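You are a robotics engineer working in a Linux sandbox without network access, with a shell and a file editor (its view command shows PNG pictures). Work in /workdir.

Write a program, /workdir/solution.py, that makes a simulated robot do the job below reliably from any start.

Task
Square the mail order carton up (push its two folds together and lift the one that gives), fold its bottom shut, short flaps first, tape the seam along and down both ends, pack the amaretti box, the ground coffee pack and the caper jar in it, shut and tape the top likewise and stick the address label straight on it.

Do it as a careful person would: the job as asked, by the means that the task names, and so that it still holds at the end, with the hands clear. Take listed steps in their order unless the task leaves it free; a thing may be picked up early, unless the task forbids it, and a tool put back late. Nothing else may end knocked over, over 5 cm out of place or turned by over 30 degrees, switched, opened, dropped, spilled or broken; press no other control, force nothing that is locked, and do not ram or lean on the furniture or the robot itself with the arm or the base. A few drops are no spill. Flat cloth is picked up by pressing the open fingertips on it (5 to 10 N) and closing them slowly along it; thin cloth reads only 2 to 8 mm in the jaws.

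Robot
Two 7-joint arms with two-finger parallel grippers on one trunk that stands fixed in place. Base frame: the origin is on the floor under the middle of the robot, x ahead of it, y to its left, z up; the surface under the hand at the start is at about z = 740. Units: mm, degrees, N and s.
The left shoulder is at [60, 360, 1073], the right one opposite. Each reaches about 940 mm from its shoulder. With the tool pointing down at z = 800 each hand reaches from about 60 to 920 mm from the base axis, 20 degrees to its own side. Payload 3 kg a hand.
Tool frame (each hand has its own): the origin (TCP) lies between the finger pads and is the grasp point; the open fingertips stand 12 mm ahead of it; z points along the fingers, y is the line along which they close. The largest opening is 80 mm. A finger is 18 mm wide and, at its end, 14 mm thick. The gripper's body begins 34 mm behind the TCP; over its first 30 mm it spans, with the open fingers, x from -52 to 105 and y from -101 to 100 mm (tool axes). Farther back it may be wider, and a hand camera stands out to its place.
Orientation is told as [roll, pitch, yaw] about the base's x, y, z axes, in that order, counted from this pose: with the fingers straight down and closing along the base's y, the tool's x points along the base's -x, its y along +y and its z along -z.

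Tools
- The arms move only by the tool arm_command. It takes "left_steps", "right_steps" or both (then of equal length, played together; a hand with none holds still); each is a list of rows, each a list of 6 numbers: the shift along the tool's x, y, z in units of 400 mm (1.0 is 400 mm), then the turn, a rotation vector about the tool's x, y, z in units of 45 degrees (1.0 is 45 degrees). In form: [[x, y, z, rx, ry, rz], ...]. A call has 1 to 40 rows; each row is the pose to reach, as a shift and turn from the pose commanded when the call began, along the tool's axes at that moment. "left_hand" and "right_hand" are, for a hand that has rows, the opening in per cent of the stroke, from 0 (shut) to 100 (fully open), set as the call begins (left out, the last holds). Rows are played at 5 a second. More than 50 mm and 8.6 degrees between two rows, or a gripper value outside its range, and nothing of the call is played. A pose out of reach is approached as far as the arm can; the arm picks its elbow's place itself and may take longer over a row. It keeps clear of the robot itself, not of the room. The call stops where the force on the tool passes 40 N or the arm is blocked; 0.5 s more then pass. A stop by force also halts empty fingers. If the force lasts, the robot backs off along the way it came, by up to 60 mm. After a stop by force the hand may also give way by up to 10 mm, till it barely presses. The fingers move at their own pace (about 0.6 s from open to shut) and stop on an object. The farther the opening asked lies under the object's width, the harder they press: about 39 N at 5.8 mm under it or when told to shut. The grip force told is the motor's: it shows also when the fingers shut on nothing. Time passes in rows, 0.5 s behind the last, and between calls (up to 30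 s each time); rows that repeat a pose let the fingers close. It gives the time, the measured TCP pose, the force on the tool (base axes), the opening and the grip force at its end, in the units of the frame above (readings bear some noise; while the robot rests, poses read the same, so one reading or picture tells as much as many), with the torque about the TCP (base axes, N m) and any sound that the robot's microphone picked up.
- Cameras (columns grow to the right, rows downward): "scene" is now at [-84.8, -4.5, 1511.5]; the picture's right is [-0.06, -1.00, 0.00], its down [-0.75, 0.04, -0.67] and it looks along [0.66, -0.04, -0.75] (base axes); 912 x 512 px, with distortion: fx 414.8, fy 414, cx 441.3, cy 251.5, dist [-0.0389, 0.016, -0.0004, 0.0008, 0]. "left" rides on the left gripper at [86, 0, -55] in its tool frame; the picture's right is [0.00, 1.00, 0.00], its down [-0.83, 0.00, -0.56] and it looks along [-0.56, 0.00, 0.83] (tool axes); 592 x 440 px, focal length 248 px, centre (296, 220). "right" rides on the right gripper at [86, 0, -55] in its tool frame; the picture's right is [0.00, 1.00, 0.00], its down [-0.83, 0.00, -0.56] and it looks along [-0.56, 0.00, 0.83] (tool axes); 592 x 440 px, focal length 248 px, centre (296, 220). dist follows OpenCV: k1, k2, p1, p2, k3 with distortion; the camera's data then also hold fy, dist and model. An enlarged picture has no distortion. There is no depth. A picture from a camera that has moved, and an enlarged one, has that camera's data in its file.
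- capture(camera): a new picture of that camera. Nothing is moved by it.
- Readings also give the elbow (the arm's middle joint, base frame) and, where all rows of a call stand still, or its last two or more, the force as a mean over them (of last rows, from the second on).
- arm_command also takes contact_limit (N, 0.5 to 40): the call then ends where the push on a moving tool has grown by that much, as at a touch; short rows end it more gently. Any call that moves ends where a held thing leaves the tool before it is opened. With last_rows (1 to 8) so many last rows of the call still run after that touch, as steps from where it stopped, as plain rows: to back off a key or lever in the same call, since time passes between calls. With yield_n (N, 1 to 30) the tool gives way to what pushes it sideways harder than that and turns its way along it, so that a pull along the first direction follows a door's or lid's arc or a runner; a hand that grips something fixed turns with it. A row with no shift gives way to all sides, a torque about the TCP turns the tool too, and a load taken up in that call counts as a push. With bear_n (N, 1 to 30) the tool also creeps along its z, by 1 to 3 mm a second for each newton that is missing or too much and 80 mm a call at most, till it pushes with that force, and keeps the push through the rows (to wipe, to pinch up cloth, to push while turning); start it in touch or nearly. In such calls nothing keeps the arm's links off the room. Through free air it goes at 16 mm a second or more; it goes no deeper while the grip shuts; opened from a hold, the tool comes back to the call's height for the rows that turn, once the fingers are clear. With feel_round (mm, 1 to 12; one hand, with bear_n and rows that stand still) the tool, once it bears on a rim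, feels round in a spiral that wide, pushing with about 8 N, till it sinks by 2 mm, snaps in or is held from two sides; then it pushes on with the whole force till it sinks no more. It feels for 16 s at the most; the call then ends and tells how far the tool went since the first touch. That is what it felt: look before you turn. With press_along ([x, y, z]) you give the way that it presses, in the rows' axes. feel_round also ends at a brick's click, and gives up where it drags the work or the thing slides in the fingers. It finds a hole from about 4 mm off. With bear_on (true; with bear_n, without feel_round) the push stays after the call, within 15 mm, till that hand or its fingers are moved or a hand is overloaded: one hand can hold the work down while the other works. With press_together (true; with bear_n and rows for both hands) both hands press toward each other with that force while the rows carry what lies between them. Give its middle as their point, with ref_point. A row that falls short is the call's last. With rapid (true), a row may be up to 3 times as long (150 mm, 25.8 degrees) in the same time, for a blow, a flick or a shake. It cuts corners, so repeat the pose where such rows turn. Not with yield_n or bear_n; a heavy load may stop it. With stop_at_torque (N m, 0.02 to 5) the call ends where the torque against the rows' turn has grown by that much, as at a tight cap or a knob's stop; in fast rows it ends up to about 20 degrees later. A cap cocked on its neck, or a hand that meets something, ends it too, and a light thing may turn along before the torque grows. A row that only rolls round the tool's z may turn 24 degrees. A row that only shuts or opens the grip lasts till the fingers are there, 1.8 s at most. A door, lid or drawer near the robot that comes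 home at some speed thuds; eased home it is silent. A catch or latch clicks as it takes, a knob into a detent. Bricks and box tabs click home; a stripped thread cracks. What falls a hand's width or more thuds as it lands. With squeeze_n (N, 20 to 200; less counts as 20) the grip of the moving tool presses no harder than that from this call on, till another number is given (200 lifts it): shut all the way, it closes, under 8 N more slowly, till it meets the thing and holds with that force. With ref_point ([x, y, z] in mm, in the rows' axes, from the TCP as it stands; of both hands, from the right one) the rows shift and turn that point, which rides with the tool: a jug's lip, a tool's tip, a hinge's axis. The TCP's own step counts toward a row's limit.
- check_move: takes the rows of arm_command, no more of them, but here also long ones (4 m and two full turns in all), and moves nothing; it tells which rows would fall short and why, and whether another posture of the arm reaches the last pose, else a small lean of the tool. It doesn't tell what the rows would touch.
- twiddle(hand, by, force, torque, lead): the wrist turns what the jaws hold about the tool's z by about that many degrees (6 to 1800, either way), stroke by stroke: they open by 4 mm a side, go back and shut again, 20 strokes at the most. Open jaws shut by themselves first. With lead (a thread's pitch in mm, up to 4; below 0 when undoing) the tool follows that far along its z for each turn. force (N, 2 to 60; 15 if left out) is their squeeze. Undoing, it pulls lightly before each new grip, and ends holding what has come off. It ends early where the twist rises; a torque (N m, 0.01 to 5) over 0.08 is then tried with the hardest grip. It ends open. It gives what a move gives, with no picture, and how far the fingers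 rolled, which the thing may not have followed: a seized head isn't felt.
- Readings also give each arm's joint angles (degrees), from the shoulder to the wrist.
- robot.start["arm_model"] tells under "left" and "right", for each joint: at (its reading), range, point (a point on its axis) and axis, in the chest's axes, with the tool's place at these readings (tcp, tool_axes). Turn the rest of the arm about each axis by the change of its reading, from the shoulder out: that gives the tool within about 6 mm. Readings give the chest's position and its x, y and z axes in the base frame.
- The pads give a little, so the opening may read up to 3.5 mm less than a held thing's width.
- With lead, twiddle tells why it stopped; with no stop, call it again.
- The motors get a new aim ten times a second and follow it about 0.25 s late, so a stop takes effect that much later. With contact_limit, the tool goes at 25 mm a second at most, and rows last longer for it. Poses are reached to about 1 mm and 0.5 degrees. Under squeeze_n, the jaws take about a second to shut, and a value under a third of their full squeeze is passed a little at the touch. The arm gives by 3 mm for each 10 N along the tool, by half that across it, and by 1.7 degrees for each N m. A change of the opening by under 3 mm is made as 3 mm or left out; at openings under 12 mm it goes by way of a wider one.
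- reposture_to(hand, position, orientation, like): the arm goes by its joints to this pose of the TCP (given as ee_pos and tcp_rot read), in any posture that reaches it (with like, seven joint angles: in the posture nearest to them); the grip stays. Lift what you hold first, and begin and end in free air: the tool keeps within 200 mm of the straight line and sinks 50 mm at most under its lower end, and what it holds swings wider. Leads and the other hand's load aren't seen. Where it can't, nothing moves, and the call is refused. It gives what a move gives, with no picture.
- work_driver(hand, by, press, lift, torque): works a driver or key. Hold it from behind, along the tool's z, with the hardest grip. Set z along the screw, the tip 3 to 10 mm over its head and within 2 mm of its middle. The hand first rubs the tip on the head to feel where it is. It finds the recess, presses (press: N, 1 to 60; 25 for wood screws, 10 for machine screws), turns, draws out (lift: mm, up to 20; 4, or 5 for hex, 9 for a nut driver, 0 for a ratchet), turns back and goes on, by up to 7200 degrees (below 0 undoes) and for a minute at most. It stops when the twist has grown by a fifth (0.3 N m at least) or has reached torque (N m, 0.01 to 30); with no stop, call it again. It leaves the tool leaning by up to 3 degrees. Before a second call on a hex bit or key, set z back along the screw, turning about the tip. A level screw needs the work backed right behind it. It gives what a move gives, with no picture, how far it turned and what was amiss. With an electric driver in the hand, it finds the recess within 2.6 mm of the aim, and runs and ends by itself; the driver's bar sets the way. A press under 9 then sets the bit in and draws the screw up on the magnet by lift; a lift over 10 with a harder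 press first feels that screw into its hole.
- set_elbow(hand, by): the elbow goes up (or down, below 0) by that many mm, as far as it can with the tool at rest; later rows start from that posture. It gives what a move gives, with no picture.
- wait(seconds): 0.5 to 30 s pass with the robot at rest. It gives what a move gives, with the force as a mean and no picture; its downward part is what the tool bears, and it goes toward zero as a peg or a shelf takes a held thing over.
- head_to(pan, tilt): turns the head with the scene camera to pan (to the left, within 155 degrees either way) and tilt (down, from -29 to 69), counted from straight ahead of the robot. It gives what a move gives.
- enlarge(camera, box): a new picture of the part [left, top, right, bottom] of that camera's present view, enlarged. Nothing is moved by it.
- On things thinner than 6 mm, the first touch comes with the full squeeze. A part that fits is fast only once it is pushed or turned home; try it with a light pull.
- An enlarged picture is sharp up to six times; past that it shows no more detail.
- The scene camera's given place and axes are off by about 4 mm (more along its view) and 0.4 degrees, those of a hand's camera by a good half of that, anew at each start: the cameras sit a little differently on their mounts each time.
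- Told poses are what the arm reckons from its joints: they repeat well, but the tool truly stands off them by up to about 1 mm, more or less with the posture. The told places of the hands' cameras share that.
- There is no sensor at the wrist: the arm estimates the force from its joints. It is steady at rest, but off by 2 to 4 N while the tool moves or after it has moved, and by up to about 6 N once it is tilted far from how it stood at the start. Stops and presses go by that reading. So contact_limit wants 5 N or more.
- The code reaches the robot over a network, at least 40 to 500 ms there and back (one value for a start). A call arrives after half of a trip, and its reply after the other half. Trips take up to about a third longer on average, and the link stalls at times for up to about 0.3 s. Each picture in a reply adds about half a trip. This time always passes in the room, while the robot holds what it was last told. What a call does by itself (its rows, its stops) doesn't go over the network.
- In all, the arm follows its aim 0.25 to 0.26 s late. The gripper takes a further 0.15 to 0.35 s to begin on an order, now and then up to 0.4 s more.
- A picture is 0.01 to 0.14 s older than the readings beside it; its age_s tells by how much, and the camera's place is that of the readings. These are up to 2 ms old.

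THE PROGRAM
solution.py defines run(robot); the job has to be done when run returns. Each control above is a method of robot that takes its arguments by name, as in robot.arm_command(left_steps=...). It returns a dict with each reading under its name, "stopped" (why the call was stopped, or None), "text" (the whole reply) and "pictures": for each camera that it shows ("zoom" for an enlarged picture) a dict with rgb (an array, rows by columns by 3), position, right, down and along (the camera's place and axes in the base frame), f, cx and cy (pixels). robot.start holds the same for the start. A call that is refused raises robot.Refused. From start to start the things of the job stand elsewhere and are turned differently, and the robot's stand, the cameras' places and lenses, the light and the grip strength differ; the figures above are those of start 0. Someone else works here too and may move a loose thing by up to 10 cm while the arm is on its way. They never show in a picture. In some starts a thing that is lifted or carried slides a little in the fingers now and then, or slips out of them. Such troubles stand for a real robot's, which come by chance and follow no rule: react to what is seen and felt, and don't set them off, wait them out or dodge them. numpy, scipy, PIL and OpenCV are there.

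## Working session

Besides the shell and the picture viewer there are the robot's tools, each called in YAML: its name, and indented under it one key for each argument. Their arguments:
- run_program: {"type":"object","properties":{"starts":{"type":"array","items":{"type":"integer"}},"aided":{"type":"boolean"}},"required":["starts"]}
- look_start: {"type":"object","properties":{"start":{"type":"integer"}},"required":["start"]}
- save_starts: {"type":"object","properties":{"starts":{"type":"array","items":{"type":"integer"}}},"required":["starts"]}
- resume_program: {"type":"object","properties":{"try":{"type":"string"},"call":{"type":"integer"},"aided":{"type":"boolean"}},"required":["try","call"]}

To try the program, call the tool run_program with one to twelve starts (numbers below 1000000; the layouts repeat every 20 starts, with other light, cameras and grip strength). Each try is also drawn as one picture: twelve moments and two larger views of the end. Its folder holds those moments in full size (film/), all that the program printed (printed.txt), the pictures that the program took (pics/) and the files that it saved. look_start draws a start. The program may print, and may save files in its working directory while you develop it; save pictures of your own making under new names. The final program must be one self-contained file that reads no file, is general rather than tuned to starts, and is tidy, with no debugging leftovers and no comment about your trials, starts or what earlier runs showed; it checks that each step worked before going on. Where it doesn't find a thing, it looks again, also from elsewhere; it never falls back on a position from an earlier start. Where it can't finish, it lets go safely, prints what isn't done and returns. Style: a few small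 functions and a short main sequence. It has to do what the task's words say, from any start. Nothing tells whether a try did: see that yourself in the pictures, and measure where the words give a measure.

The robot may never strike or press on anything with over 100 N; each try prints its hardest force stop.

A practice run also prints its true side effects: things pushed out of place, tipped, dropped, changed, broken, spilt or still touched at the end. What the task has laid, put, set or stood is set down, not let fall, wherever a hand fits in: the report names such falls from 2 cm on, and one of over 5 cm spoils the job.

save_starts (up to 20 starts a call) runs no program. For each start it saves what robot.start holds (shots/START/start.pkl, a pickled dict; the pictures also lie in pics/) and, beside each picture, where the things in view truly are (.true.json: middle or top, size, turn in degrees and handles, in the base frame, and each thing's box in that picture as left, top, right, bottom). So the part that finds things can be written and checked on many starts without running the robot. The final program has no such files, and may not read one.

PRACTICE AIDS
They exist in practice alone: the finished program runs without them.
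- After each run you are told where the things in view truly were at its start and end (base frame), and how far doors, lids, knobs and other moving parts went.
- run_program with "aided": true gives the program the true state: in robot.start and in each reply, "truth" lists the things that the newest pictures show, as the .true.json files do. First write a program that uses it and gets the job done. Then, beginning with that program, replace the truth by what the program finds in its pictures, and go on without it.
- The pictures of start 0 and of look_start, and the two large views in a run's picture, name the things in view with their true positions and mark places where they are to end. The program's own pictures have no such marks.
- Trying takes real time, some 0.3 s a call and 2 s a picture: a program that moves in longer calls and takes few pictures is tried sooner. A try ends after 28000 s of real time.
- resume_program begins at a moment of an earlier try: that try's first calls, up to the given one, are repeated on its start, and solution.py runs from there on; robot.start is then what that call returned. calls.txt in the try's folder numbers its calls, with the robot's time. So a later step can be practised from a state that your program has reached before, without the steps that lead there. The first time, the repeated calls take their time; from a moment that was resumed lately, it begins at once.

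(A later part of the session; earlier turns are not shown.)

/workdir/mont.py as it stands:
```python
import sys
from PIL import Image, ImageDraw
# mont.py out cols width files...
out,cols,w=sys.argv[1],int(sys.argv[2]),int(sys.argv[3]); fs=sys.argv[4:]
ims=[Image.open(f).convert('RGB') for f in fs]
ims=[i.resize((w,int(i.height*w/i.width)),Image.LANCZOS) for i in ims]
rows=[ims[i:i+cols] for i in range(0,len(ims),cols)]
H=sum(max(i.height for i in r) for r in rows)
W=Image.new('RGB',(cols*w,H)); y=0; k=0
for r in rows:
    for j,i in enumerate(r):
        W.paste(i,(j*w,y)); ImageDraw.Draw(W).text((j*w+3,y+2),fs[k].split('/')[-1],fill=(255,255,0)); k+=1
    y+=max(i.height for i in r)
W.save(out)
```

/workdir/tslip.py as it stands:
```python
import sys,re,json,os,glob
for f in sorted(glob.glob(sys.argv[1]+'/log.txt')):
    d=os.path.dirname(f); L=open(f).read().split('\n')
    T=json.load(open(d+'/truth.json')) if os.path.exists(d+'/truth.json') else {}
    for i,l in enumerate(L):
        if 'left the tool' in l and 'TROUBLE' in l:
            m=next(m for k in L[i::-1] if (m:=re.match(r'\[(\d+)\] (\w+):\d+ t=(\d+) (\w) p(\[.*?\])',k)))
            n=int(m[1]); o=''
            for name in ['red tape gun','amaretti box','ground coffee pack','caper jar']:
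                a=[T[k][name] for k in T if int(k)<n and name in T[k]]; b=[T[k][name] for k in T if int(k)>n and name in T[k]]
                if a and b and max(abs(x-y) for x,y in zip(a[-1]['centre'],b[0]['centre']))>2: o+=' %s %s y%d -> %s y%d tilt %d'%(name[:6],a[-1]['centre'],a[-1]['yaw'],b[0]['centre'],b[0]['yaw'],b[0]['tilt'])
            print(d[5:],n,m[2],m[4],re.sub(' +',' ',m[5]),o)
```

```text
truly, at the start (base frame, mm): mail order carton middle [560.0, -135.0, 742.0], turned -90.0 degrees; amaretti box middle [468.0, 77.0, 765.0], turned 88.0 degrees; mail order carton inside top [510.0, -135.0, 818.0], turned -90.0 degrees; ground coffee pack middle [444.0, 243.0, 762.0], turned -133.0 degrees; caper jar middle [576.0, 191.0, 770.0], turned 104.0 degrees; address label middle [665.0, 150.0, 815.0], turned -90.0 degrees; label feeder middle [691.0, 150.0, 777.0], turned -90.0 degrees; mail order carton back wall middle [560.0, -285.0, 751.0], turned to 178.0 degrees (shut 90.0, open 0.0); mail order carton back top flap middle [654.0, -285.0, 751.0], turned to 0.0 degrees (shut 90.0, open 0.0); mail order carton back bottom flap middle [466.0, -285.0, 751.0], turned to 0.0 degrees (shut 90.0, open 0.0); mail order carton left wall middle [560.0, -100.0, 748.0], turned to 2.0 degrees (shut 90.0, open 0.0); mail order carton front top flap middle [654.0, -135.0, 742.0], turned to 0.0 degrees (shut 90.0, open 0.0); mail order carton front bottom flap middle [466.0, -135.0, 742.0], turned to 0.0 degrees (shut 90.0, open 0.0); mail order carton left top flap middle [650.0, -100.0, 748.0], turned to 0.0 degrees (shut 90.0, open 0.0); mail order carton left bottom flap middle [470.0, -100.0, 748.0], turned to 0.0 degrees (shut 90.0, open 0.0); red tape gun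 middle [634.0, -566.0, 769.0], turned 10.0 degrees
truly, at the end (base frame, mm): mail order carton middle [528.0, -98.0, 871.0], turned -153.0 degrees; amaretti box middle [461.0, 99.0, 765.0], turned 180.0 degrees; ground coffee pack middle [444.0, 243.0, 762.0], turned -133.0 degrees; caper jar middle [576.0, 191.0, 770.0], turned 104.0 degrees; address label middle [665.0, 150.0, 815.0], turned -90.0 degrees; mail order carton back bottom flap middle [577.0, -212.0, 950.0], turned to 52.5 degrees (shut 90.0, open 0.0); mail order carton right bottom flap middle [494.0, -203.0, 921.0], turned to 93.8 degrees (shut 90.0, open 0.0); mail order carton right wall middle [459.0, -219.0, 871.0], turned to 87.4 degrees (shut 90.0, open 0.0); mail order carton back wall middle [591.0, -239.0, 871.0], turned to 92.6 degrees (shut 90.0, open 0.0)
truly, parts that move: mail order carton back wall turns from 90 (shut) to 0 (open) degrees: 178 at the start, 45 to 178 on the way, 92.6 at the end; mail order carton back top flap turns from 90 (shut) to 0 (open) degrees: 0 at the start, -0.7 to 3.1 on the way, 1.6 at the end; mail order carton back bottom flap turns from 90 (shut) to 0 (open) degrees: 0 at the start, -19 to 89.1 on the way, 52.5 at the end; mail order carton left wall turns from 90 (shut) to 0 (open) degrees: 2 at the start, 2 to 135 on the way, 87.4 at the end; mail order carton front top flap turns from 90 (shut) to 0 (open) degrees: 0 at the start, 0 to 2.3 on the way, 1.5 at the end; mail order carton front bottom flap turns from 90 (shut) to 0 (open) degrees: 0 at the start, -2.1 to 89.4 on the way, 52.7 at the end; mail order carton left top flap turns from 90 (shut) to 0 (open) degrees: 0 at the start, -1.8 to 0 on the way, -1.3 at the end; mail order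 carton left bottom flap turns from 90 (shut) to 0 (open) degrees: 0 at the start, 0 to 165.9 on the way, 91.3 at the end
tape_bottom: the arm was stopped: stopped in row 16 (right hand): the held thing left the tool; the commanded pose is now the measured one
tape_bottom: the tape gun lies too close to the carton
tape_bottom: the tape gun lies too close to the carton
tape_bottom: the tape gun lies too close to the carton
tape_bottom: the tape gun lies too close to the carton
tape_bottom: the tape gun lies too close to the carton
FAILED in tape_bottom call 186 GivenUp()
clock 428.3 real 517 s

start 130: the program ran to its end; ended at 1052 s after 470 calls; force stops 0; side effects: ground coffee pack was let fall 3 cm into its place; picture: runs/106_start130/film.png
truly, at the start (base frame, mm): mail order carton middle [491.0, -32.0, 742.0], turned -84.0 degrees; amaretti box middle [415.0, 194.0, 765.0], turned 180.0 degrees; mail order carton inside top [441.0, -37.0, 818.0], turned -84.0 degrees; ground coffee pack middle [561.0, 309.0, 762.0], turned -104.0 degrees; caper jar middle [517.0, 158.0, 770.0], turned -14.0 degrees; address label middle [673.0, 139.0, 815.0], turned -57.0 degrees; carton leaflet middle [815.0, -175.0, 873.0], turned -82.0 degrees; mail order carton back top flap middle [599.0, -172.0, 751.0], turned to 0.0 degrees (shut 90.0, open 0.0); mail order carton back wall middle [505.0, -181.0, 751.0], turned to 178.0 degrees (shut 90.0, open 0.0); label feeder middle [694.0, 154.0, 777.0], turned -57.0 degrees; mail order carton front top flap middle [584.0, -23.0, 742.0], turned to 0.0 degrees (shut 90.0, open 0.0); mail order carton left top flap middle [577.0, 11.0, 748.0], turned to 0.0 degrees (shut 90.0, open 0.0); mail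 order carton back bottom flap middle [412.0, -191.0, 751.0], turned to 0.0 degrees (shut 90.0, open 0.0); mail order carton left wall middle [487.0, 3.0, 748.0], turned to 2.0 degrees (shut 90.0, open 0.0); mail order carton front bottom flap middle [397.0, -41.0, 742.0], turned to 0.0 degrees (shut 90.0, open 0.0); mail order carton left bottom flap middle [398.0, -6.0, 748.0], turned to 0.0 degrees (shut 90.0, open 0.0)
truly, at the end (base frame, mm): mail order carton middle [502.0, -157.0, 797.0], turned 22.0 degrees; amaretti box middle [478.0, -233.0, 772.0], turned 22.0 degrees; ground coffee pack middle [579.0, -188.0, 770.0], turned 22.0 degrees; caper jar middle [554.0, -269.0, 773.0], turned -43.0 degrees; address label middle [517.0, -196.0, 855.0], turned -68.0 degrees; mail order carton left top flap middle [464.0, -253.0, 849.0], turned to 89.7 degrees (shut 90.0, open 0.0); mail order carton back top flap middle [550.0, -262.0, 853.0], turned to 89.9 degrees (shut 90.0, open 0.0); mail order carton back wall middle [564.0, -297.0, 797.0], turned to 92.4 degrees (shut 90.0, open 0.0); red tape gun middle [679.0, -535.0, 769.0], turned 7.0 degrees; mail order carton left wall middle [429.0, -269.0, 797.0], turned to 87.6 degrees (shut 90.0, open 0.0); mail order carton front top flap middle [516.0, -193.0, 853.0], turned to 89.9 degrees (shut 90.0, open 0.0)
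truly, parts that move: mail order carton back top flap turns from 90 (shut) to 0 (open) degrees: 0 at the start, -104 to 90.2 on the way, 89.9 at the end; mail order carton back wall turns from 90 (shut) to 0 (open) degrees: 178 at the start, 45 to 178 on the way, 92.4 at the end; mail order carton front top flap turns from 90 (shut) to 0 (open) degrees: 0 at the start, -104 to 90.2 on the way, 89.9 at the end; mail order carton left top flap turns from 90 (shut) to 0 (open) degrees: 0 at the start, -1.6 to 112.7 on the way, 89.7 at the end; mail order carton back bottom flap turns from 90 (shut) to 0 (open) degrees: 0 at the start, -18.1 to 90.3 on the way, 90 at the end; mail order carton left wall turns from 90 (shut) to 0 (open) degrees: 2 at the start, 2 to 135 on the way, 87.6 at the end; mail order carton front bottom flap turns from 90 (shut) to 0 (open) degrees: 0 at the start, -2.1 to 90.5 on the way, 90 at the end; mail order carton left bottom flap turns from 90 (shut) to 0 (open) degrees: 0 at the start, -0.4 to 169.3 on the way, 89.7 at the end
pack_good: something is in the way of the amaretti box
reached stick_label call 470
clock 1051.9 real 1621 s

start 131: the program ran to its end; ended at 1210 s after 555 calls; force stops 0; side effects: amaretti box was let fall 3 cm into its place; ground coffee pack was let fall 3 cm into its place; picture: runs/106_start131/film.png
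truly, at the start (base frame, mm): amaretti box middle [632.0, 7.0, 765.0], turned 84.0 degrees; mail order carton inside top [721.0, -324.0, 818.0], turned -116.0 degrees; ground coffee pack middle [734.0, -74.0, 762.0], turned -1.0 degrees; caper jar middle [759.0, 24.0, 770.0], turned 147.0 degrees; address label middle [896.0, -59.0, 815.0], turned -88.0 degrees; mail order carton back bottom flap middle [615.0, -440.0, 751.0], turned to 0.0 degrees (shut 90.0, open 0.0); mail order carton right bottom flap middle [604.0, -473.0, 744.0], turned to -0.0 degrees (shut 90.0, open 0.0); mail order carton front bottom flap middle [681.0, -305.0, 742.0], turned to 0.0 degrees (shut 90.0, open 0.0); mail order carton left bottom flap middle [700.0, -275.0, 748.0], turned to 0.0 degrees (shut 90.0, open 0.0); mail order carton back wall middle [700.0, -481.0, 751.0], turned to 178.0 degrees (shut 90.0, open 0.0); mail order carton left wall middle [781.0, -314.0, 748.0], turned to 2.0 degrees (shut 90.0, open 0.0); shower tray middle [610.0, 780.0, 749.0], turned -90.0 degrees; water globe middle [740.0, 660.0, 788.0], turned -90.0 degrees
truly, at the end (base frame, mm): mail order carton middle [624.0, -219.0, 797.0], turned 14.0 degrees; amaretti box middle [588.0, -295.0, 772.0], turned 16.0 degrees; ground coffee pack middle [698.0, -261.0, 770.0], turned 14.0 degrees; caper jar middle [663.0, -337.0, 773.0], turned 74.0 degrees; address label middle [631.0, -260.0, 855.0], turned -76.0 degrees; mail order carton left top flap middle [574.0, -310.0, 849.0], turned to 89.7 degrees (shut 90.0, open 0.0); mail order carton left wall middle [537.0, -321.0, 797.0], turned to 87.5 degrees (shut 90.0, open 0.0); mail order carton back top flap middle [658.0, -330.0, 853.0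], turned to 89.9 degrees (shut 90.0, open 0.0); mail order carton back wall middle [668.0, -367.0, 797.0], turned to 92.5 degrees (shut 90.0, open 0.0); mail order carton front top flap middle [633.0, -256.0, 853.0], turned to 90.0 degrees (shut 90.0, open 0.0)
truly, parts that move: mail order carton back bottom flap turns from 90 (shut) to 0 (open) degrees: 0 at the start, -15.4 to 90.1 on the way, 90 at the end; mail order carton right bottom flap turns from 90 (shut) to 0 (open) degrees: -0 at the start, -0.4 to 171.6 on the way, 89.7 at the end; mail order carton front bottom flap turns from 90 (shut) to 0 (open) degrees: 0 at the start, -2.2 to 90.1 on the way, 90 at the end; mail order carton left bottom flap turns from 90 (shut) to 0 (open) degrees: 0 at the start, -0.1 to 171.2 on the way, 89.7 at the end; mail order carton back wall turns from 90 (shut) to 0 (open) degrees: 178 at the start, 45 to 178 on the way, 92.5 at the end; mail order carton left wall turns from 90 (shut) to 0 (open) degrees: 2 at the start, 2 to 135 on the way, 87.5 at the end; mail order carton back top flap turns from 90 (shut) to 0 (open) degrees: 0 at the start, -104.2 to 90.3 on the way, 89.9 at the end; mail order carton front top flap turns from 90 (shut) to 0 (open) degrees: 0 at the start, -104.6 to 90.3 on the way, 90 at the end
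reached stick_label call 555
clock 1210.3 real 1832 s

start 132: the program ran to its end; ended at 1074 s after 494 calls; force stops 0; side effects: amaretti box was let fall 3 cm into its place; ground coffee pack was let fall 3 cm into its place; picture: runs/106_start132/film.png
truly, at the start (base frame, mm): mail order carton middle [727.0, -216.0, 742.0], turned -99.0 degrees; amaretti box middle [489.0, 8.0, 765.0], turned -25.0 degrees; mail order carton inside top [678.0, -208.0, 818.0], turned -99.0 degrees; ground coffee pack middle [653.0, -42.0, 762.0], turned -174.0 degrees; caper jar middle [524.0, 216.0, 770.0], turned -8.0 degrees; address label middle [792.0, 17.0, 815.0], turned -113.0 degrees; mail order carton back bottom flap middle [610.0, -349.0, 751.0], turned to 0.0 degrees (shut 90.0, open 0.0); mail order carton right bottom flap middle [608.0, -384.0, 744.0], turned to -0.0 degrees (shut 90.0, open 0.0); mail order carton front bottom flap middle [634.0, -201.0, 742.0], turned to 0.0 degrees (shut 90.0, open 0.0); mail order carton back wall middle [702.0, -364.0, 751.0], turned to 178.0 degrees (shut 90.0, open 0.0); mail order carton left bottom flap middle [643.0, -167.0, 748.0], turned to 0.0 degrees (shut 90.0, open 0.0); mail order carton left wall middle [732.0, -181.0, 748.0], turned to 2.0 degrees (shut 90.0, open 0.0); mail order carton back top flap middle [795.0, -379.0, 751.0], turned to 0.0 degrees (shut 90.0, open 0.0); mail order carton front top flap middle [819.0, -231.0, 742.0], turned to 0.0 degrees (shut 90.0, open 0.0); mail order carton left top flap middle [821.0, -196.0, 748.0], turned to 0.0 degrees (shut 90.0, open 0.0); red tape gun middle [615.0, -594.0, 769.0], turned 17.0 degrees
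truly, at the end (base frame, mm): mail order carton middle [516.0, -105.0, 797.0], turned 24.0 degrees; amaretti box middle [491.0, -186.0, 772.0], turned -155.0 degrees; mail order carton inside top [547.0, -175.0, 748.0], turned 24.0 degrees; ground coffee pack middle [597.0, -136.0, 770.0], turned -156.0 degrees; caper jar middle [572.0, -214.0, 773.0], turned -26.0 degrees; address label middle [531.0, -141.0, 855.0], turned -65.0 degrees; red tape gun middle [614.0, -594.0, 769.0], turned 17.0 degrees; mail order carton left top flap middle [482.0, -202.0, 849.0], turned to 89.9 degrees (shut 90.0, open 0.0); mail order carton back top flap middle [568.0, -208.0, 853.0], turned to 90.2 degrees (shut 90.0, open 0.0)
truly, parts that move: mail order carton back bottom flap turns from 90 (shut) to 0 (open) degrees: 0 at the start, -20.7 to 90.3 on the way, 90 at the end; mail order carton right bottom flap turns from 90 (shut) to 0 (open) degrees: -0 at the start, -0.1 to 172 on the way, 89.7 at the end; mail order carton front bottom flap turns from 90 (shut) to 0 (open) degrees: 0 at the start, -2 to 90.3 on the way, 90 at the end; mail order carton back wall turns from 90 (shut) to 0 (open) degrees: 178 at the start, 45 to 178 on the way, 92.4 at the end; mail order carton left bottom flap turns from 90 (shut) to 0 (open) degrees: 0 at the start, 0 to 165.2 on the way, 89.7 at the end; mail order carton left wall turns from 90 (shut) to 0 (open) degrees: 2 at the start, 2 to 135 on the way, 87.6 at the end; mail order carton back top flap turns from 90 (shut) to 0 (open) degrees: 0 at the start, -104.1 to 90.3 on the way, 90.2 at the end; mail order carton front top flap turns from 90 (shut) to 0 (open) degrees: 0 at the start, -104.7 to 90.3 on the way, 90.2 at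 the end
reached stick_label call 494
clock 1074.1 real 1636 s

start 133: the program ran to its end; ended at 1161 s after 510 calls; force stops 0; side effects: ground coffee pack was let fall 3 cm into its place; picture: runs/106_start133/film.png
truly, at the start (base frame, mm): mail order carton middle [733.0, -137.0, 742.0], turned -95.0 degrees; amaretti box middle [487.0, 154.0, 765.0], turned -95.0 degrees; mail order carton inside top [684.0, -133.0, 818.0], turned -95.0 degrees; ground coffee pack middle [496.0, 27.0, 762.0], turned -168.0 degrees; caper jar middle [575.0, 181.0, 770.0], turned 153.0 degrees; address label middle [751.0, 91.0, 815.0], turned -107.0 degrees; mail order carton back bottom flap middle [627.0, -278.0, 751.0], turned to 0.0 degrees (shut 90.0, open 0.0); mail order carton right bottom flap middle [628.0, -314.0, 744.0], turned to -0.0 degrees (shut 90.0, open 0.0); mail order carton back wall middle [720.0, -286.0, 751.0], turned to 178.0 degrees (shut 90.0, open 0.0); mail order carton front bottom flap middle [640.0, -129.0, 742.0], turned to 0.0 degrees (shut 90.0, open 0.0); mail order carton left bottom flap middle [646.0, -94.0, 748.0], turned to 0.0 degrees (shut 90.0, open 0.0); mail order carton left wall middle [736.0, -102.0, 748.0], turned to 2.0 degrees (shut 90.0, open 0.0); label feeder middle [776.0, 83.0, 777.0], turned -107.0 degrees; mail order carton back top flap middle [814.0, -294.0, 751.0], turned to 0.0 degrees (shut 90.0, open 0.0); mail order carton front top flap middle [827.0, -145.0, 742.0], turned to 0.0 degrees (shut 90.0, open 0.0); mail order carton left top flap middle [826.0, -110.0, 748.0], turned to 0.0 degrees (shut 90.0, open 0.0)
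truly, at the end (base frame, mm): mail order carton middle [515.0, -102.0, 797.0], turned 24.0 degrees; amaretti box middle [491.0, -182.0, 772.0], turned -156.0 degrees; mail order carton inside top [546.0, -172.0, 748.0], turned 24.0 degrees; ground coffee pack middle [593.0, -133.0, 770.0], turned -157.0 degrees; caper jar middle [571.0, -210.0, 773.0], turned 125.0 degrees; address label middle [532.0, -139.0, 855.0], turned -66.0 degrees; red tape gun middle [611.0, -616.0, 769.0], turned 9.0 degrees; mail order carton left top flap middle [480.0, -199.0, 849.0], turned to 89.7 degrees (shut 90.0, open 0.0); mail order carton back top flap middle [567.0, -205.0, 853.0], turned to 90.0 degrees (shut 90.0, open 0.0)
truly, parts that move: mail order carton back bottom flap turns from 90 (shut) to 0 (open) degrees: 0 at the start, -12.1 to 90.2 on the way, 90 at the end; mail order carton right bottom flap turns from 90 (shut) to 0 (open) degrees: -0 at the start, -0 to 168.4 on the way, 89.7 at the end; mail order carton back wall turns from 90 (shut) to 0 (open) degrees: 178 at the start, 45 to 178 on the way, 92.3 at the end; mail order carton front bottom flap turns from 90 (shut) to 0 (open) degrees: 0 at the start, -2.1 to 90.3 on the way, 90 at the end; mail order carton left bottom flap turns from 90 (shut) to 0 (open) degrees: 0 at the start, 0 to 168.5 on the way, 89.7 at the end; mail order carton left wall turns from 90 (shut) to 0 (open) degrees: 2 at the start, 2 to 135 on the way, 87.7 at the end; mail order carton back top flap turns from 90 (shut) to 0 (open) degrees: 0 at the start, -104.1 to 90.3 on the way, 90 at the end; mail order carton front top flap turns from 90 (shut) to 0 (open) degrees: 0 at the start, -104 to 90.3 on the way, 90 at the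 end
pack_good: the arm was stopped: stopped in row 1 (left hand): the held thing left the tool; the commanded pose is now the measured one
reached stick_label call 510
clock 1161.3 real 1727 s

start 134: the program ran to its end; ended at 1040 s after 494 calls; force stops 0; side effects: amaretti box was let fall 3 cm into its place; ground coffee pack was let fall 3 cm into its place; picture: runs/106_start134/film.png
truly, at the start (base frame, mm): mail order carton middle [602.0, -172.0, 742.0], turned -82.0 degrees; amaretti box middle [418.0, 40.0, 765.0], turned -80.0 degrees; mail order carton inside top [552.0, -178.0, 818.0], turned -82.0 degrees; ground coffee pack middle [526.0, 114.0, 762.0], turned 87.0 degrees; caper jar middle [555.0, 215.0, 770.0], turned 151.0 degrees; address label middle [638.0, 88.0, 815.0], turned -90.0 degrees; label feeder middle [664.0, 88.0, 777.0], turned -90.0 degrees; mail order carton front bottom flap middle [509.0, -184.0, 742.0], turned to 0.0 degrees (shut 90.0, open 0.0); mail order carton left bottom flap middle [508.0, -149.0, 748.0], turned to 0.0 degrees (shut 90.0, open 0.0); mail order carton back bottom flap middle [528.0, -333.0, 751.0], turned to 0.0 degrees (shut 90.0, open 0.0); mail order carton left wall middle [597.0, -137.0, 748.0], turned to 2.0 degrees (shut 90.0, open 0.0); mail order carton back wall middle [621.0, -320.0, 751.0], turned to 178.0 degrees (shut 90.0, open 0.0); mail order carton left top flap middle [686.0, -125.0, 748.0], turned to 0.0 degrees (shut 90.0, open 0.0); mail order carton front top flap middle [695.0, -160.0, 742.0], turned to 0.0 degrees (shut 90.0, open 0.0); mail order carton back top flap middle [714.0, -308.0, 751.0], turned to 0.0 degrees (shut 90.0, open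 0.0); carton leaflet middle [903.0, -138.0, 873.0], turned -101.0 degrees
truly, at the end (base frame, mm): mail order carton middle [521.0, -101.0, 797.0], turned 22.0 degrees; amaretti box middle [499.0, -176.0, 772.0], turned -158.0 degrees; mail order carton inside top [549.0, -172.0, 748.0], turned 22.0 degrees; ground coffee pack middle [597.0, -133.0, 770.0], turned -158.0 degrees; caper jar middle [571.0, -211.0, 773.0], turned 123.0 degrees; address label middle [535.0, -138.0, 855.0], turned -68.0 degrees; red tape gun middle [626.0, -608.0, 769.0], turned 13.0 degrees; mail order carton left top flap middle [483.0, -197.0, 849.0], turned to 89.9 degrees (shut 90.0, open 0.0); mail order carton back top flap middle [570.0, -205.0, 853.0], turned to 90.2 degrees (shut 90.0, open 0.0)
truly, parts that move: mail order carton front bottom flap turns from 90 (shut) to 0 (open) degrees: 0 at the start, -2.1 to 90.4 on the way, 90 at the end; mail order carton left bottom flap turns from 90 (shut) to 0 (open) degrees: 0 at the start, 0 to 172 on the way, 89.7 at the end; mail order carton back bottom flap turns from 90 (shut) to 0 (open) degrees: 0 at the start, -12.7 to 90.3 on the way, 90 at the end; mail order carton left wall turns from 90 (shut) to 0 (open) degrees: 2 at the start, 2 to 135 on the way, 87.5 at the end; mail order carton back wall turns from 90 (shut) to 0 (open) degrees: 178 at the start, 45 to 178 on the way, 92.5 at the end; mail order carton left top flap turns from 90 (shut) to 0 (open) degrees: 0 at the start, -1.7 to 110.2 on the way, 89.9 at the end; mail order carton front top flap turns from 90 (shut) to 0 (open) degrees: 0 at the start, -104.4 to 90.3 on the way, 90.2 at the end; mail order carton back top flap turns from 90 (shut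) to 0 (open) degrees: 0 at the start, -103.7 to 90.3 on the way, 90.2 at the end
reached stick_label call 494
clock 1040.0 real 1587 s

start 135: the program ran to its end; ended at 1159 s after 496 calls; force stops 0; side effects: amaretti box was let fall 2 cm into its place; ground coffee pack was let fall 3 cm into its place; picture: runs/106_start135/film.png
truly, at the start (base frame, mm): mail order carton middle [650.0, -230.0, 742.0], turned -101.0 degrees; amaretti box middle [532.0, 176.0, 765.0], turned -118.0 degrees; mail order carton inside top [601.0, -221.0, 818.0], turned -101.0 degrees; ground coffee pack middle [687.0, 156.0, 762.0], turned -42.0 degrees; caper jar middle [663.0, -14.0, 770.0], turned -112.0 degrees; address label middle [787.0, 11.0, 815.0], turned -83.0 degrees; mail order carton back bottom flap middle [530.0, -360.0, 751.0], turned to 0.0 degrees (shut 90.0, open 0.0); mail order carton right bottom flap middle [527.0, -395.0, 744.0], turned to -0.0 degrees (shut 90.0, open 0.0); mail order carton back wall middle [622.0, -378.0, 751.0], turned to 178.0 degrees (shut 90.0, open 0.0); mail order carton front bottom flap middle [558.0, -213.0, 742.0], turned to 0.0 degrees (shut 90.0, open 0.0); mail order carton back top flap middle [714.0, -395.0, 751.0], turned to 0.0 degrees (shut 90.0, open 0.0); mail order carton left bottom flap middle [568.0, -179.0, 748.0], turned to 0.0 degrees (shut 90.0, open 0.0); mail order carton left wall middle [657.0, -196.0, 748.0], turned to 2.0 degrees (shut 90.0, open 0.0); label feeder middle [813.0, 14.0, 777.0], turned -83.0 degrees; mail order carton front top flap middle [742.0, -248.0, 742.0], turned to 0.0 degrees (shut 90.0, open 0.0); mail order carton left top flap middle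 [745.0, -213.0, 748.0], turned to 0.0 degrees (shut 90.0, open 0.0)
truly, at the end (base frame, mm): mail order carton middle [574.0, -180.0, 797.0], turned 25.0 degrees; amaretti box middle [556.0, -260.0, 772.0], turned -154.0 degrees; ground coffee pack middle [655.0, -211.0, 770.0], turned 25.0 degrees; caper jar middle [632.0, -287.0, 773.0], turned -89.0 degrees; address label middle [593.0, -216.0, 855.0], turned -65.0 degrees; mail order carton left top flap middle [542.0, -278.0, 849.0], turned to 89.7 degrees (shut 90.0, open 0.0); mail order carton left wall middle [508.0, -296.0, 797.0], turned to 87.6 degrees (shut 90.0, open 0.0); mail order carton back top flap middle [628.0, -282.0, 853.0], turned to 89.9 degrees (shut 90.0, open 0.0); mail order carton back wall middle [644.0, -317.0, 797.0], turned to 92.4 degrees (shut 90.0, open 0.0); red tape gun middle [681.0, -719.0, 769.0], turned 7.0 degrees; mail order carton front top flap middle [590.0, -215.0, 853.0], turned to 90.0 degrees (shut 90.0, open 0.0)
truly, parts that move: mail order carton back bottom flap turns from 90 (shut) to 0 (open) degrees: 0 at the start, -19.9 to 90.4 on the way, 90 at the end; mail order carton right bottom flap turns from 90 (shut) to 0 (open) degrees: -0 at the start, -0.1 to 172 on the way, 89.7 at the end; mail order carton back wall turns from 90 (shut) to 0 (open) degrees: 178 at the start, 45 to 178 on the way, 92.4 at the end; mail order carton front bottom flap turns from 90 (shut) to 0 (open) degrees: 0 at the start, -2.2 to 90.4 on the way, 90 at the end; mail order carton back top flap turns from 90 (shut) to 0 (open) degrees: 0 at the start, -104.4 to 90.3 on the way, 89.9 at the end; mail order carton left bottom flap turns from 90 (shut) to 0 (open)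 degrees: 0 at the start, -0.1 to 164.9 on the way, 89.7 at the end; mail order carton left wall turns from 90 (shut) to 0 (open) degrees: 2 at the start, 2 to 135 on the way, 87.6 at the end; mail order carton front top flap turns from 90 (shut) to 0 (open) degrees: 0 at the start, -104.4 to 90.3 on the way, 90 at the end
pack_good: the fingers missed the ground coffee pack
reached stick_label call 496
clock 1158.7 real 1693 s

start 136: the program ran to its end; ended at 1115 s after 492 calls; force stops 0; side effects: amaretti box was let fall 3 cm into its place; ground coffee pack was let fall 3 cm into its place; picture: runs/106_start136/film.png
truly, at the start (base frame, mm): mail order carton middle [541.0, -185.0, 742.0], turned -94.0 degrees; amaretti box middle [386.0, 125.0, 765.0], turned -93.0 degrees; mail order carton inside top [491.0, -181.0, 818.0], turned -94.0 degrees; ground coffee pack middle [515.0, 138.0, 762.0], turned 112.0 degrees; caper jar middle [569.0, 9.0, 770.0], turned 91.0 degrees; address label middle [640.0, 143.0, 815.0], turned -110.0 degrees; label feeder middle [665.0, 134.0, 777.0], turned -110.0 degrees; mail order carton back wall middle [531.0, -334.0, 751.0], turned to 178.0 degrees (shut 90.0, open 0.0); mail order carton back bottom flap middle [437.0, -328.0, 751.0], turned to 0.0 degrees (shut 90.0, open 0.0); mail order carton back top flap middle [624.0, -341.0, 751.0], turned to 0.0 degrees (shut 90.0, open 0.0); mail order carton front bottom flap middle [447.0, -178.0, 742.0], turned to 0.0 degrees (shut 90.0, open 0.0); mail order carton left wall middle [543.0, -150.0, 748.0], turned to 2.0 degrees (shut 90.0, open 0.0); mail order carton front top flap middle [634.0, -191.0, 742.0], turned to 0.0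 degrees (shut 90.0, open 0.0); mail order carton left bottom flap middle [453.0, -144.0, 748.0], turned to 0.0 degrees (shut 90.0, open 0.0); mail order carton left top flap middle [633.0, -156.0, 748.0], turned to 0.0 degrees (shut 90.0, open 0.0)
truly, at the end (base frame, mm): mail order carton middle [515.0, -103.0, 797.0], turned 24.0 degrees; amaretti box middle [491.0, -183.0, 772.0], turned -156.0 degrees; mail order carton inside top [546.0, -173.0, 748.0], turned 24.0 degrees; ground coffee pack middle [598.0, -135.0, 770.0], turned -156.0 degrees; caper jar middle [572.0, -215.0, 773.0], turned 125.0 degrees; address label middle [533.0, -139.0, 855.0], turned -66.0 degrees; red tape gun middle [567.0, -654.0, 769.0], turned 13.0 degrees; mail order carton left top flap middle [481.0, -200.0, 849.0], turned to 89.9 degrees (shut 90.0, open 0.0); mail order carton back top flap middle [568.0, -206.0, 853.0], turned to 90.2 degrees (shut 90.0, open 0.0)
truly, parts that move: mail order carton back wall turns from 90 (shut) to 0 (open) degrees: 178 at the start, 45 to 178 on the way, 92.5 at the end; mail order carton back bottom flap turns from 90 (shut) to 0 (open) degrees: 0 at the start, -19.6 to 90.5 on the way, 90 at the end; mail order carton back top flap turns from 90 (shut) to 0 (open) degrees: 0 at the start, -104.2 to 90.3 on the way, 90.2 at the end; mail order carton front bottom flap turns from 90 (shut) to 0 (open) degrees: 0 at the start, -2.1 to 90.4 on the way, 90 at the end; mail order carton left wall turns from 90 (shut) to 0 (open) degrees: 2 at the start, 2 to 135 on the way, 87.5 at the end; mail order carton front top flap turns from 90 (shut) to 0 (open) degrees: 0 at the start, -103.9 to 90.3 on the way, 90.2 at the end; mail order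 carton left bottom flap turns from 90 (shut) to 0 (open) degrees: 0 at the start, -0.6 to 168.4 on the way, 89.7 at the end; mail order carton left top flap turns from 90 (shut) to 0 (open) degrees: 0 at the start, -1.7 to 118.1 on the way, 89.9 at the end
reached stick_label call 492
clock 1115.1 real 1753 s

start 137: the program ran to its end; ended at 1183 s after 498 calls; force stops 0; side effects: amaretti box was let fall 3 cm into its place; picture: runs/106_start137/film.png
truly, at the start (base frame, mm): mail order carton middle [565.0, -227.0, 742.0], turned -71.0 degrees; amaretti box middle [486.0, 65.0, 765.0], turned 100.0 degrees; mail order carton inside top [518.0, -243.0, 818.0], turned -71.0 degrees; ground coffee pack middle [514.0, 263.0, 762.0], turned 57.0 degrees; caper jar middle [637.0, 212.0, 770.0], turned -33.0 degrees; address label middle [602.0, 64.0, 815.0], turned -120.0 degrees; label feeder middle [625.0, 51.0, 777.0], turned -120.0 degrees; mail order carton back wall middle [613.0, -369.0, 751.0], turned to 178.0 degrees (shut 90.0, open 0.0); mail order carton back bottom flap middle [524.0, -399.0, 751.0], turned to 0.0 degrees (shut 90.0, open 0.0); mail order carton front bottom flap middle [476.0, -257.0, 742.0], turned to 0.0 degrees (shut 90.0, open 0.0); mail order carton left wall middle [554.0, -194.0, 748.0], turned to 2.0 degrees (shut 90.0, open 0.0); mail order carton left bottom flap middle [469.0, -223.0, 748.0], turned to 0.0 degrees (shut 90.0, open 0.0); mail order carton back top flap middle [702.0, -340.0, 751.0], turned to 0.0 degrees (shut 90.0, open 0.0); mail order carton front top flap middle [654.0, -198.0, 742.0], turned to 0.0 degrees (shut 90.0, open 0.0); mail order carton left top flap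 middle [639.0, -165.0, 748.0], turned to 0.0 degrees (shut 90.0, open 0.0); red tape gun middle [628.0, -569.0, 769.0], turned 32.0 degrees
truly, at the end (base frame, mm): mail order carton middle [508.0, -128.0, 797.0], turned 22.0 degrees; amaretti box middle [484.0, -206.0, 772.0], turned 22.0 degrees; mail order carton inside top [538.0, -199.0, 748.0], turned 22.0 degrees; ground coffee pack middle [588.0, -161.0, 770.0], turned -158.0 degrees; caper jar middle [564.0, -241.0, 773.0], turned -55.0 degrees; address label middle [520.0, -162.0, 855.0], turned -67.0 degrees; red tape gun middle [627.0, -568.0, 769.0], turned 32.0 degrees; mail order carton left top flap middle [472.0, -224.0, 849.0], turned to 89.9 degrees (shut 90.0, open 0.0); mail order carton back top flap middle [558.0, -232.0, 853.0], turned to 90.1 degrees (shut 90.0, open 0.0); mail order carton back wall middle [573.0, -267.0, 797.0], turned to 92.4 degrees (shut 90.0, open 0.0); mail order carton left wall middle [437.0, -240.0, 797.0], turned to 87.6 degrees (shut 90.0, open 0.0)
truly, parts that move: mail order carton back wall turns from 90 (shut) to 0 (open) degrees: 178 at the start, 45 to 178 on the way, 92.4 at the end; mail order carton back bottom flap turns from 90 (shut) to 0 (open) degrees: 0 at the start, -20.8 to 90.4 on the way, 90 at the end; mail order carton front bottom flap turns from 90 (shut) to 0 (open) degrees: 0 at the start, -2.1 to 90.4 on the way, 90 at the end; mail order carton left wall turns from 90 (shut) to 0 (open) degrees: 2 at the start, 2 to 135 on the way, 87.6 at the end; mail order carton left bottom flap turns from 90 (shut) to 0 (open) degrees: 0 at the start, -0.6 to 169.3 on the way, 89.7 at the end; mail order carton back top flap turns from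 90 (shut) to 0 (open) degrees: 0 at the start, -104.4 to 90.3 on the way, 90.1 at the end; mail order carton front top flap turns from 90 (shut) to 0 (open) degrees: 0 at the start, -104.4 to 90.3 on the way, 90.2 at the end; mail order carton left top flap turns from 90 (shut) to 0 (open) degrees: 0 at the start, -1.4 to 110.9 on the way, 89.9 at the end
reached stick_label call 498
clock 1183.0 real 1778 s
```

```bash
cd /workdir && cp -r src src_106; grep -n "TROUBLE" runs/106_start129/log.txt | head -3; awk '/== tape_bottom/{f=1} f' runs/106_start129/log.txt | grep -v "let_go\|rest\|shows" | sed -n 16,40p | cut -c1-190; ls runs/106_start129/*.png | tail -22 | tr '\n' ' '
```

```text
162:!! TROUBLE <run_path>.Trouble: the arm was stopped: stopped in row 16 (right hand): the held thing left the tool; the commanded pose is now the measured one
180:!! TROUBLE <run_path>.Trouble: the tape gun lies too close to the carton
198:!! TROUBLE <run_path>.Trouble: the tape gun lies too close to the carton
[117] search:589 t=295 r p[ 598.1 -575.6 1020.1] r[ 0  0 13] F[ 0.3  0.1 -0.9] T[11 11 -5] o79.8 g0 e1373  
[118] picture right bbf=88 btf=1 bw=92 fbf=89 ftf=1 lbf=91 ltf=-1 lw=87 rtf=1 I[562.0, -167.0, 921.0] -154.0 
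   saw tape gun (634.5 -566.4 9.6)  err 0.5 -0.4 -0.4 match 0.60
[119] grasp_gun:1141 t=297 r p[ 597.9 -590.3  829. ] r[  0 -18  10] F[-0.5  1.6  2.4] T[ 1 11 -1] o57.8 g0 e1317  
[120] grasp_gun:1142 t=300 r p[ 597.9 -590.   769.4] r[  0 -18  10] F[-0.9  0.8 -0.8] T[  9 -22  19] o57.8 g0 e1283  
[121] grasp_gun:1143 t=304 r p[ 598.  -590.1  769.4] r[  0 -18  10] F[1.5 0.7 0.7] T[15 40 20] o22.0 g39 e1283  
[122] picture right bbf=89 btf=1 bw=92 fbf=89 ftf=1 lbf=91 ltf=-1 lw=87 I[562.0, -167.0, 921.0] -154.0 
[123] using_gun:1244 t=306 r p[ 597.6 -590.   838.9] r[  0 -18  10] F[ 1.4 -0.8 -5.4] T[-6 48  2] o22.0 g39 e1323  
[124] run_tape:1318 t=310 r p[ 626.6 -456.9  966.9] r[68 38 -2] F[ 3.8 -2.6 -0.8] T[ 35 -30  31] o0.0 g30 e1262  stopped in row 16 (right hand): the held thing left the tool; the commanded p
!! TROUBLE <run_path>.Trouble: the arm was stopped: stopped in row 16 (right hand): the held thing left the tool; the commanded pose is now the measured one
[125] picture scene bbf=86 btf=2 bw=92 fbf=86 ftf=1 lbf=91 ltf=-1 lw=87 rbf=93 rtf=1 rw=87 C[ 560. -169.  871.] yaw 26.6 
[132] search:589 t=332 r p[ 556.9 -456.7 1019.8] r[0 0 0] F[ 0.  -0.5  1.3] T[24  4 23] o12.0 g0 e1393  
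[133] picture right bbf=52 btf=1 bw=92 fbf=52 lbf=91 ltf=-1 lw=87 rbf=93 rtf=1 rw=87 C[ 559. -169.  871.] yaw 26.6 gun[696.0, -299.0, 789.0] y-7 t90 h[603.0, -288.0, 772.0]
   saw tape gun (619.9 -285.2 5.6) False err -76.1 13.8 12.6 match 0.60
[134] search:589 t=334 r p[ 637.6 -283.3 1019.1] r[0 0 6] F[ 1.2 -1.6 -0.3] T[ 42  25 -10] o12.0 g0 e1372  
[135] picture right bbf=52 btf=1 bw=92 fbf=52 lbf=91 ltf=-1 lw=87 rbf=93 rw=87 C[ 559. -169.  871.] yaw 26.6 gun[696.0, -299.0, 789.0] y-7 t90 h[603.0, -288.0, 772.0]
   saw tape gun (615.7 -294.5 -6.4) False err -80.3 4.5 0.6 match 0.60
!! TROUBLE <run_path>.Trouble: the tape gun lies too close to the carton
[136] picture scene bbf=52 btf=1 bw=92 fbf=52 lbf=91 ltf=-1 lw=87 rbf=93 rw=87 C[ 559. -169.  871.] yaw 26.6 gun[696.0, -299.0, 789.0] y-7 t90 h[603.0, -288.0, 772.0]
[143] search:589 t=353 r p[ 633.  -297.4 1020.7] r[ 0  0 -6] F[ 0.5 -1.   1. ] T[16 34 -3] o24.0 g0 e1374  
[144] picture right bbf=52 btf=1 bw=92 fbf=52 lbf=91 ltf=-1 lw=87 rbf=93 rw=87 C[ 559. -169.  871.] yaw 26.6 gun[696.0, -299.0, 789.0] y-7 t90 h[603.0, -288.0, 772.0]
   saw tape gun (616.8 -291.6 -9.0) False err -79.2 7.4 -2.0 match 0.60
[145] search:589 t=355 r p[ 634.3 -294.3 1019.5] r[ 0  0 -9] F[1.  0.1 0.6] T[ 11  18 -14] o24.0 g0 e1373  
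[146] picture right bbf=52 btf=1 bw=92 fbf=52 lbf=91 ltf=-1 lw=87 rbf=93 rw=87 C[ 559. -169.  871.] yaw 26.6 gun[696.0, -299.0, 789.0] y-7 t90 h[603.0, -288.0, 772.0]
   saw tape gun (615.9 -295.7 -6.3) False err -80.1 3.3 0.7 match 0.60
runs/106_start129/p103_right.png runs/106_start129/p105_right.png runs/106_start129/p116_right.png runs/106_start129/p118_right.png runs/106_start129/p122_right.png runs/106_start129/p125_scene.png runs/106_start129/p133_right.png runs/106_start129/p135_right.png runs/106_start129/p136_scene.png runs/106_start129/p144_right.png runs/106_start129/p146_right.png runs/106_start129/p147_scene.png runs/106_start129/p155_right.png runs/106_start129/p157_right.png runs/106_start129/p158_scene.png runs/106_start129/p166_right.png runs/106_start129/p168_right.png runs/106_start129/p169_scene.png runs/106_start129/p177_right.png runs/106_start129/p179_right.png runs/106_start129/p180_scene.png runs/106_start129/p187_scene.png 
```

```bash
cd /workdir && python3 mont.py v/m.png 2 700 runs/106_start129/p133_right.png runs/106_start129/p135_right.png; python3 tslip.py 'runs/106*' | cut -c1-200
```

```text
106_start127 217 return_gun r [ 702.8 -607.3 836.4]  red ta [739.0, -585.0, 769.0] y7 -> [739.0, -608.0, 769.0] y8 tilt 0
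106_start129 124 run_tape r [ 626.6 -456.9 966.9]  red ta [633.0, -566.0, 769.0] y10 -> [696.0, -299.0, 789.0] y-7 tilt 90
106_start133 310 carrying l [575.8 183.1 833.8] 
```

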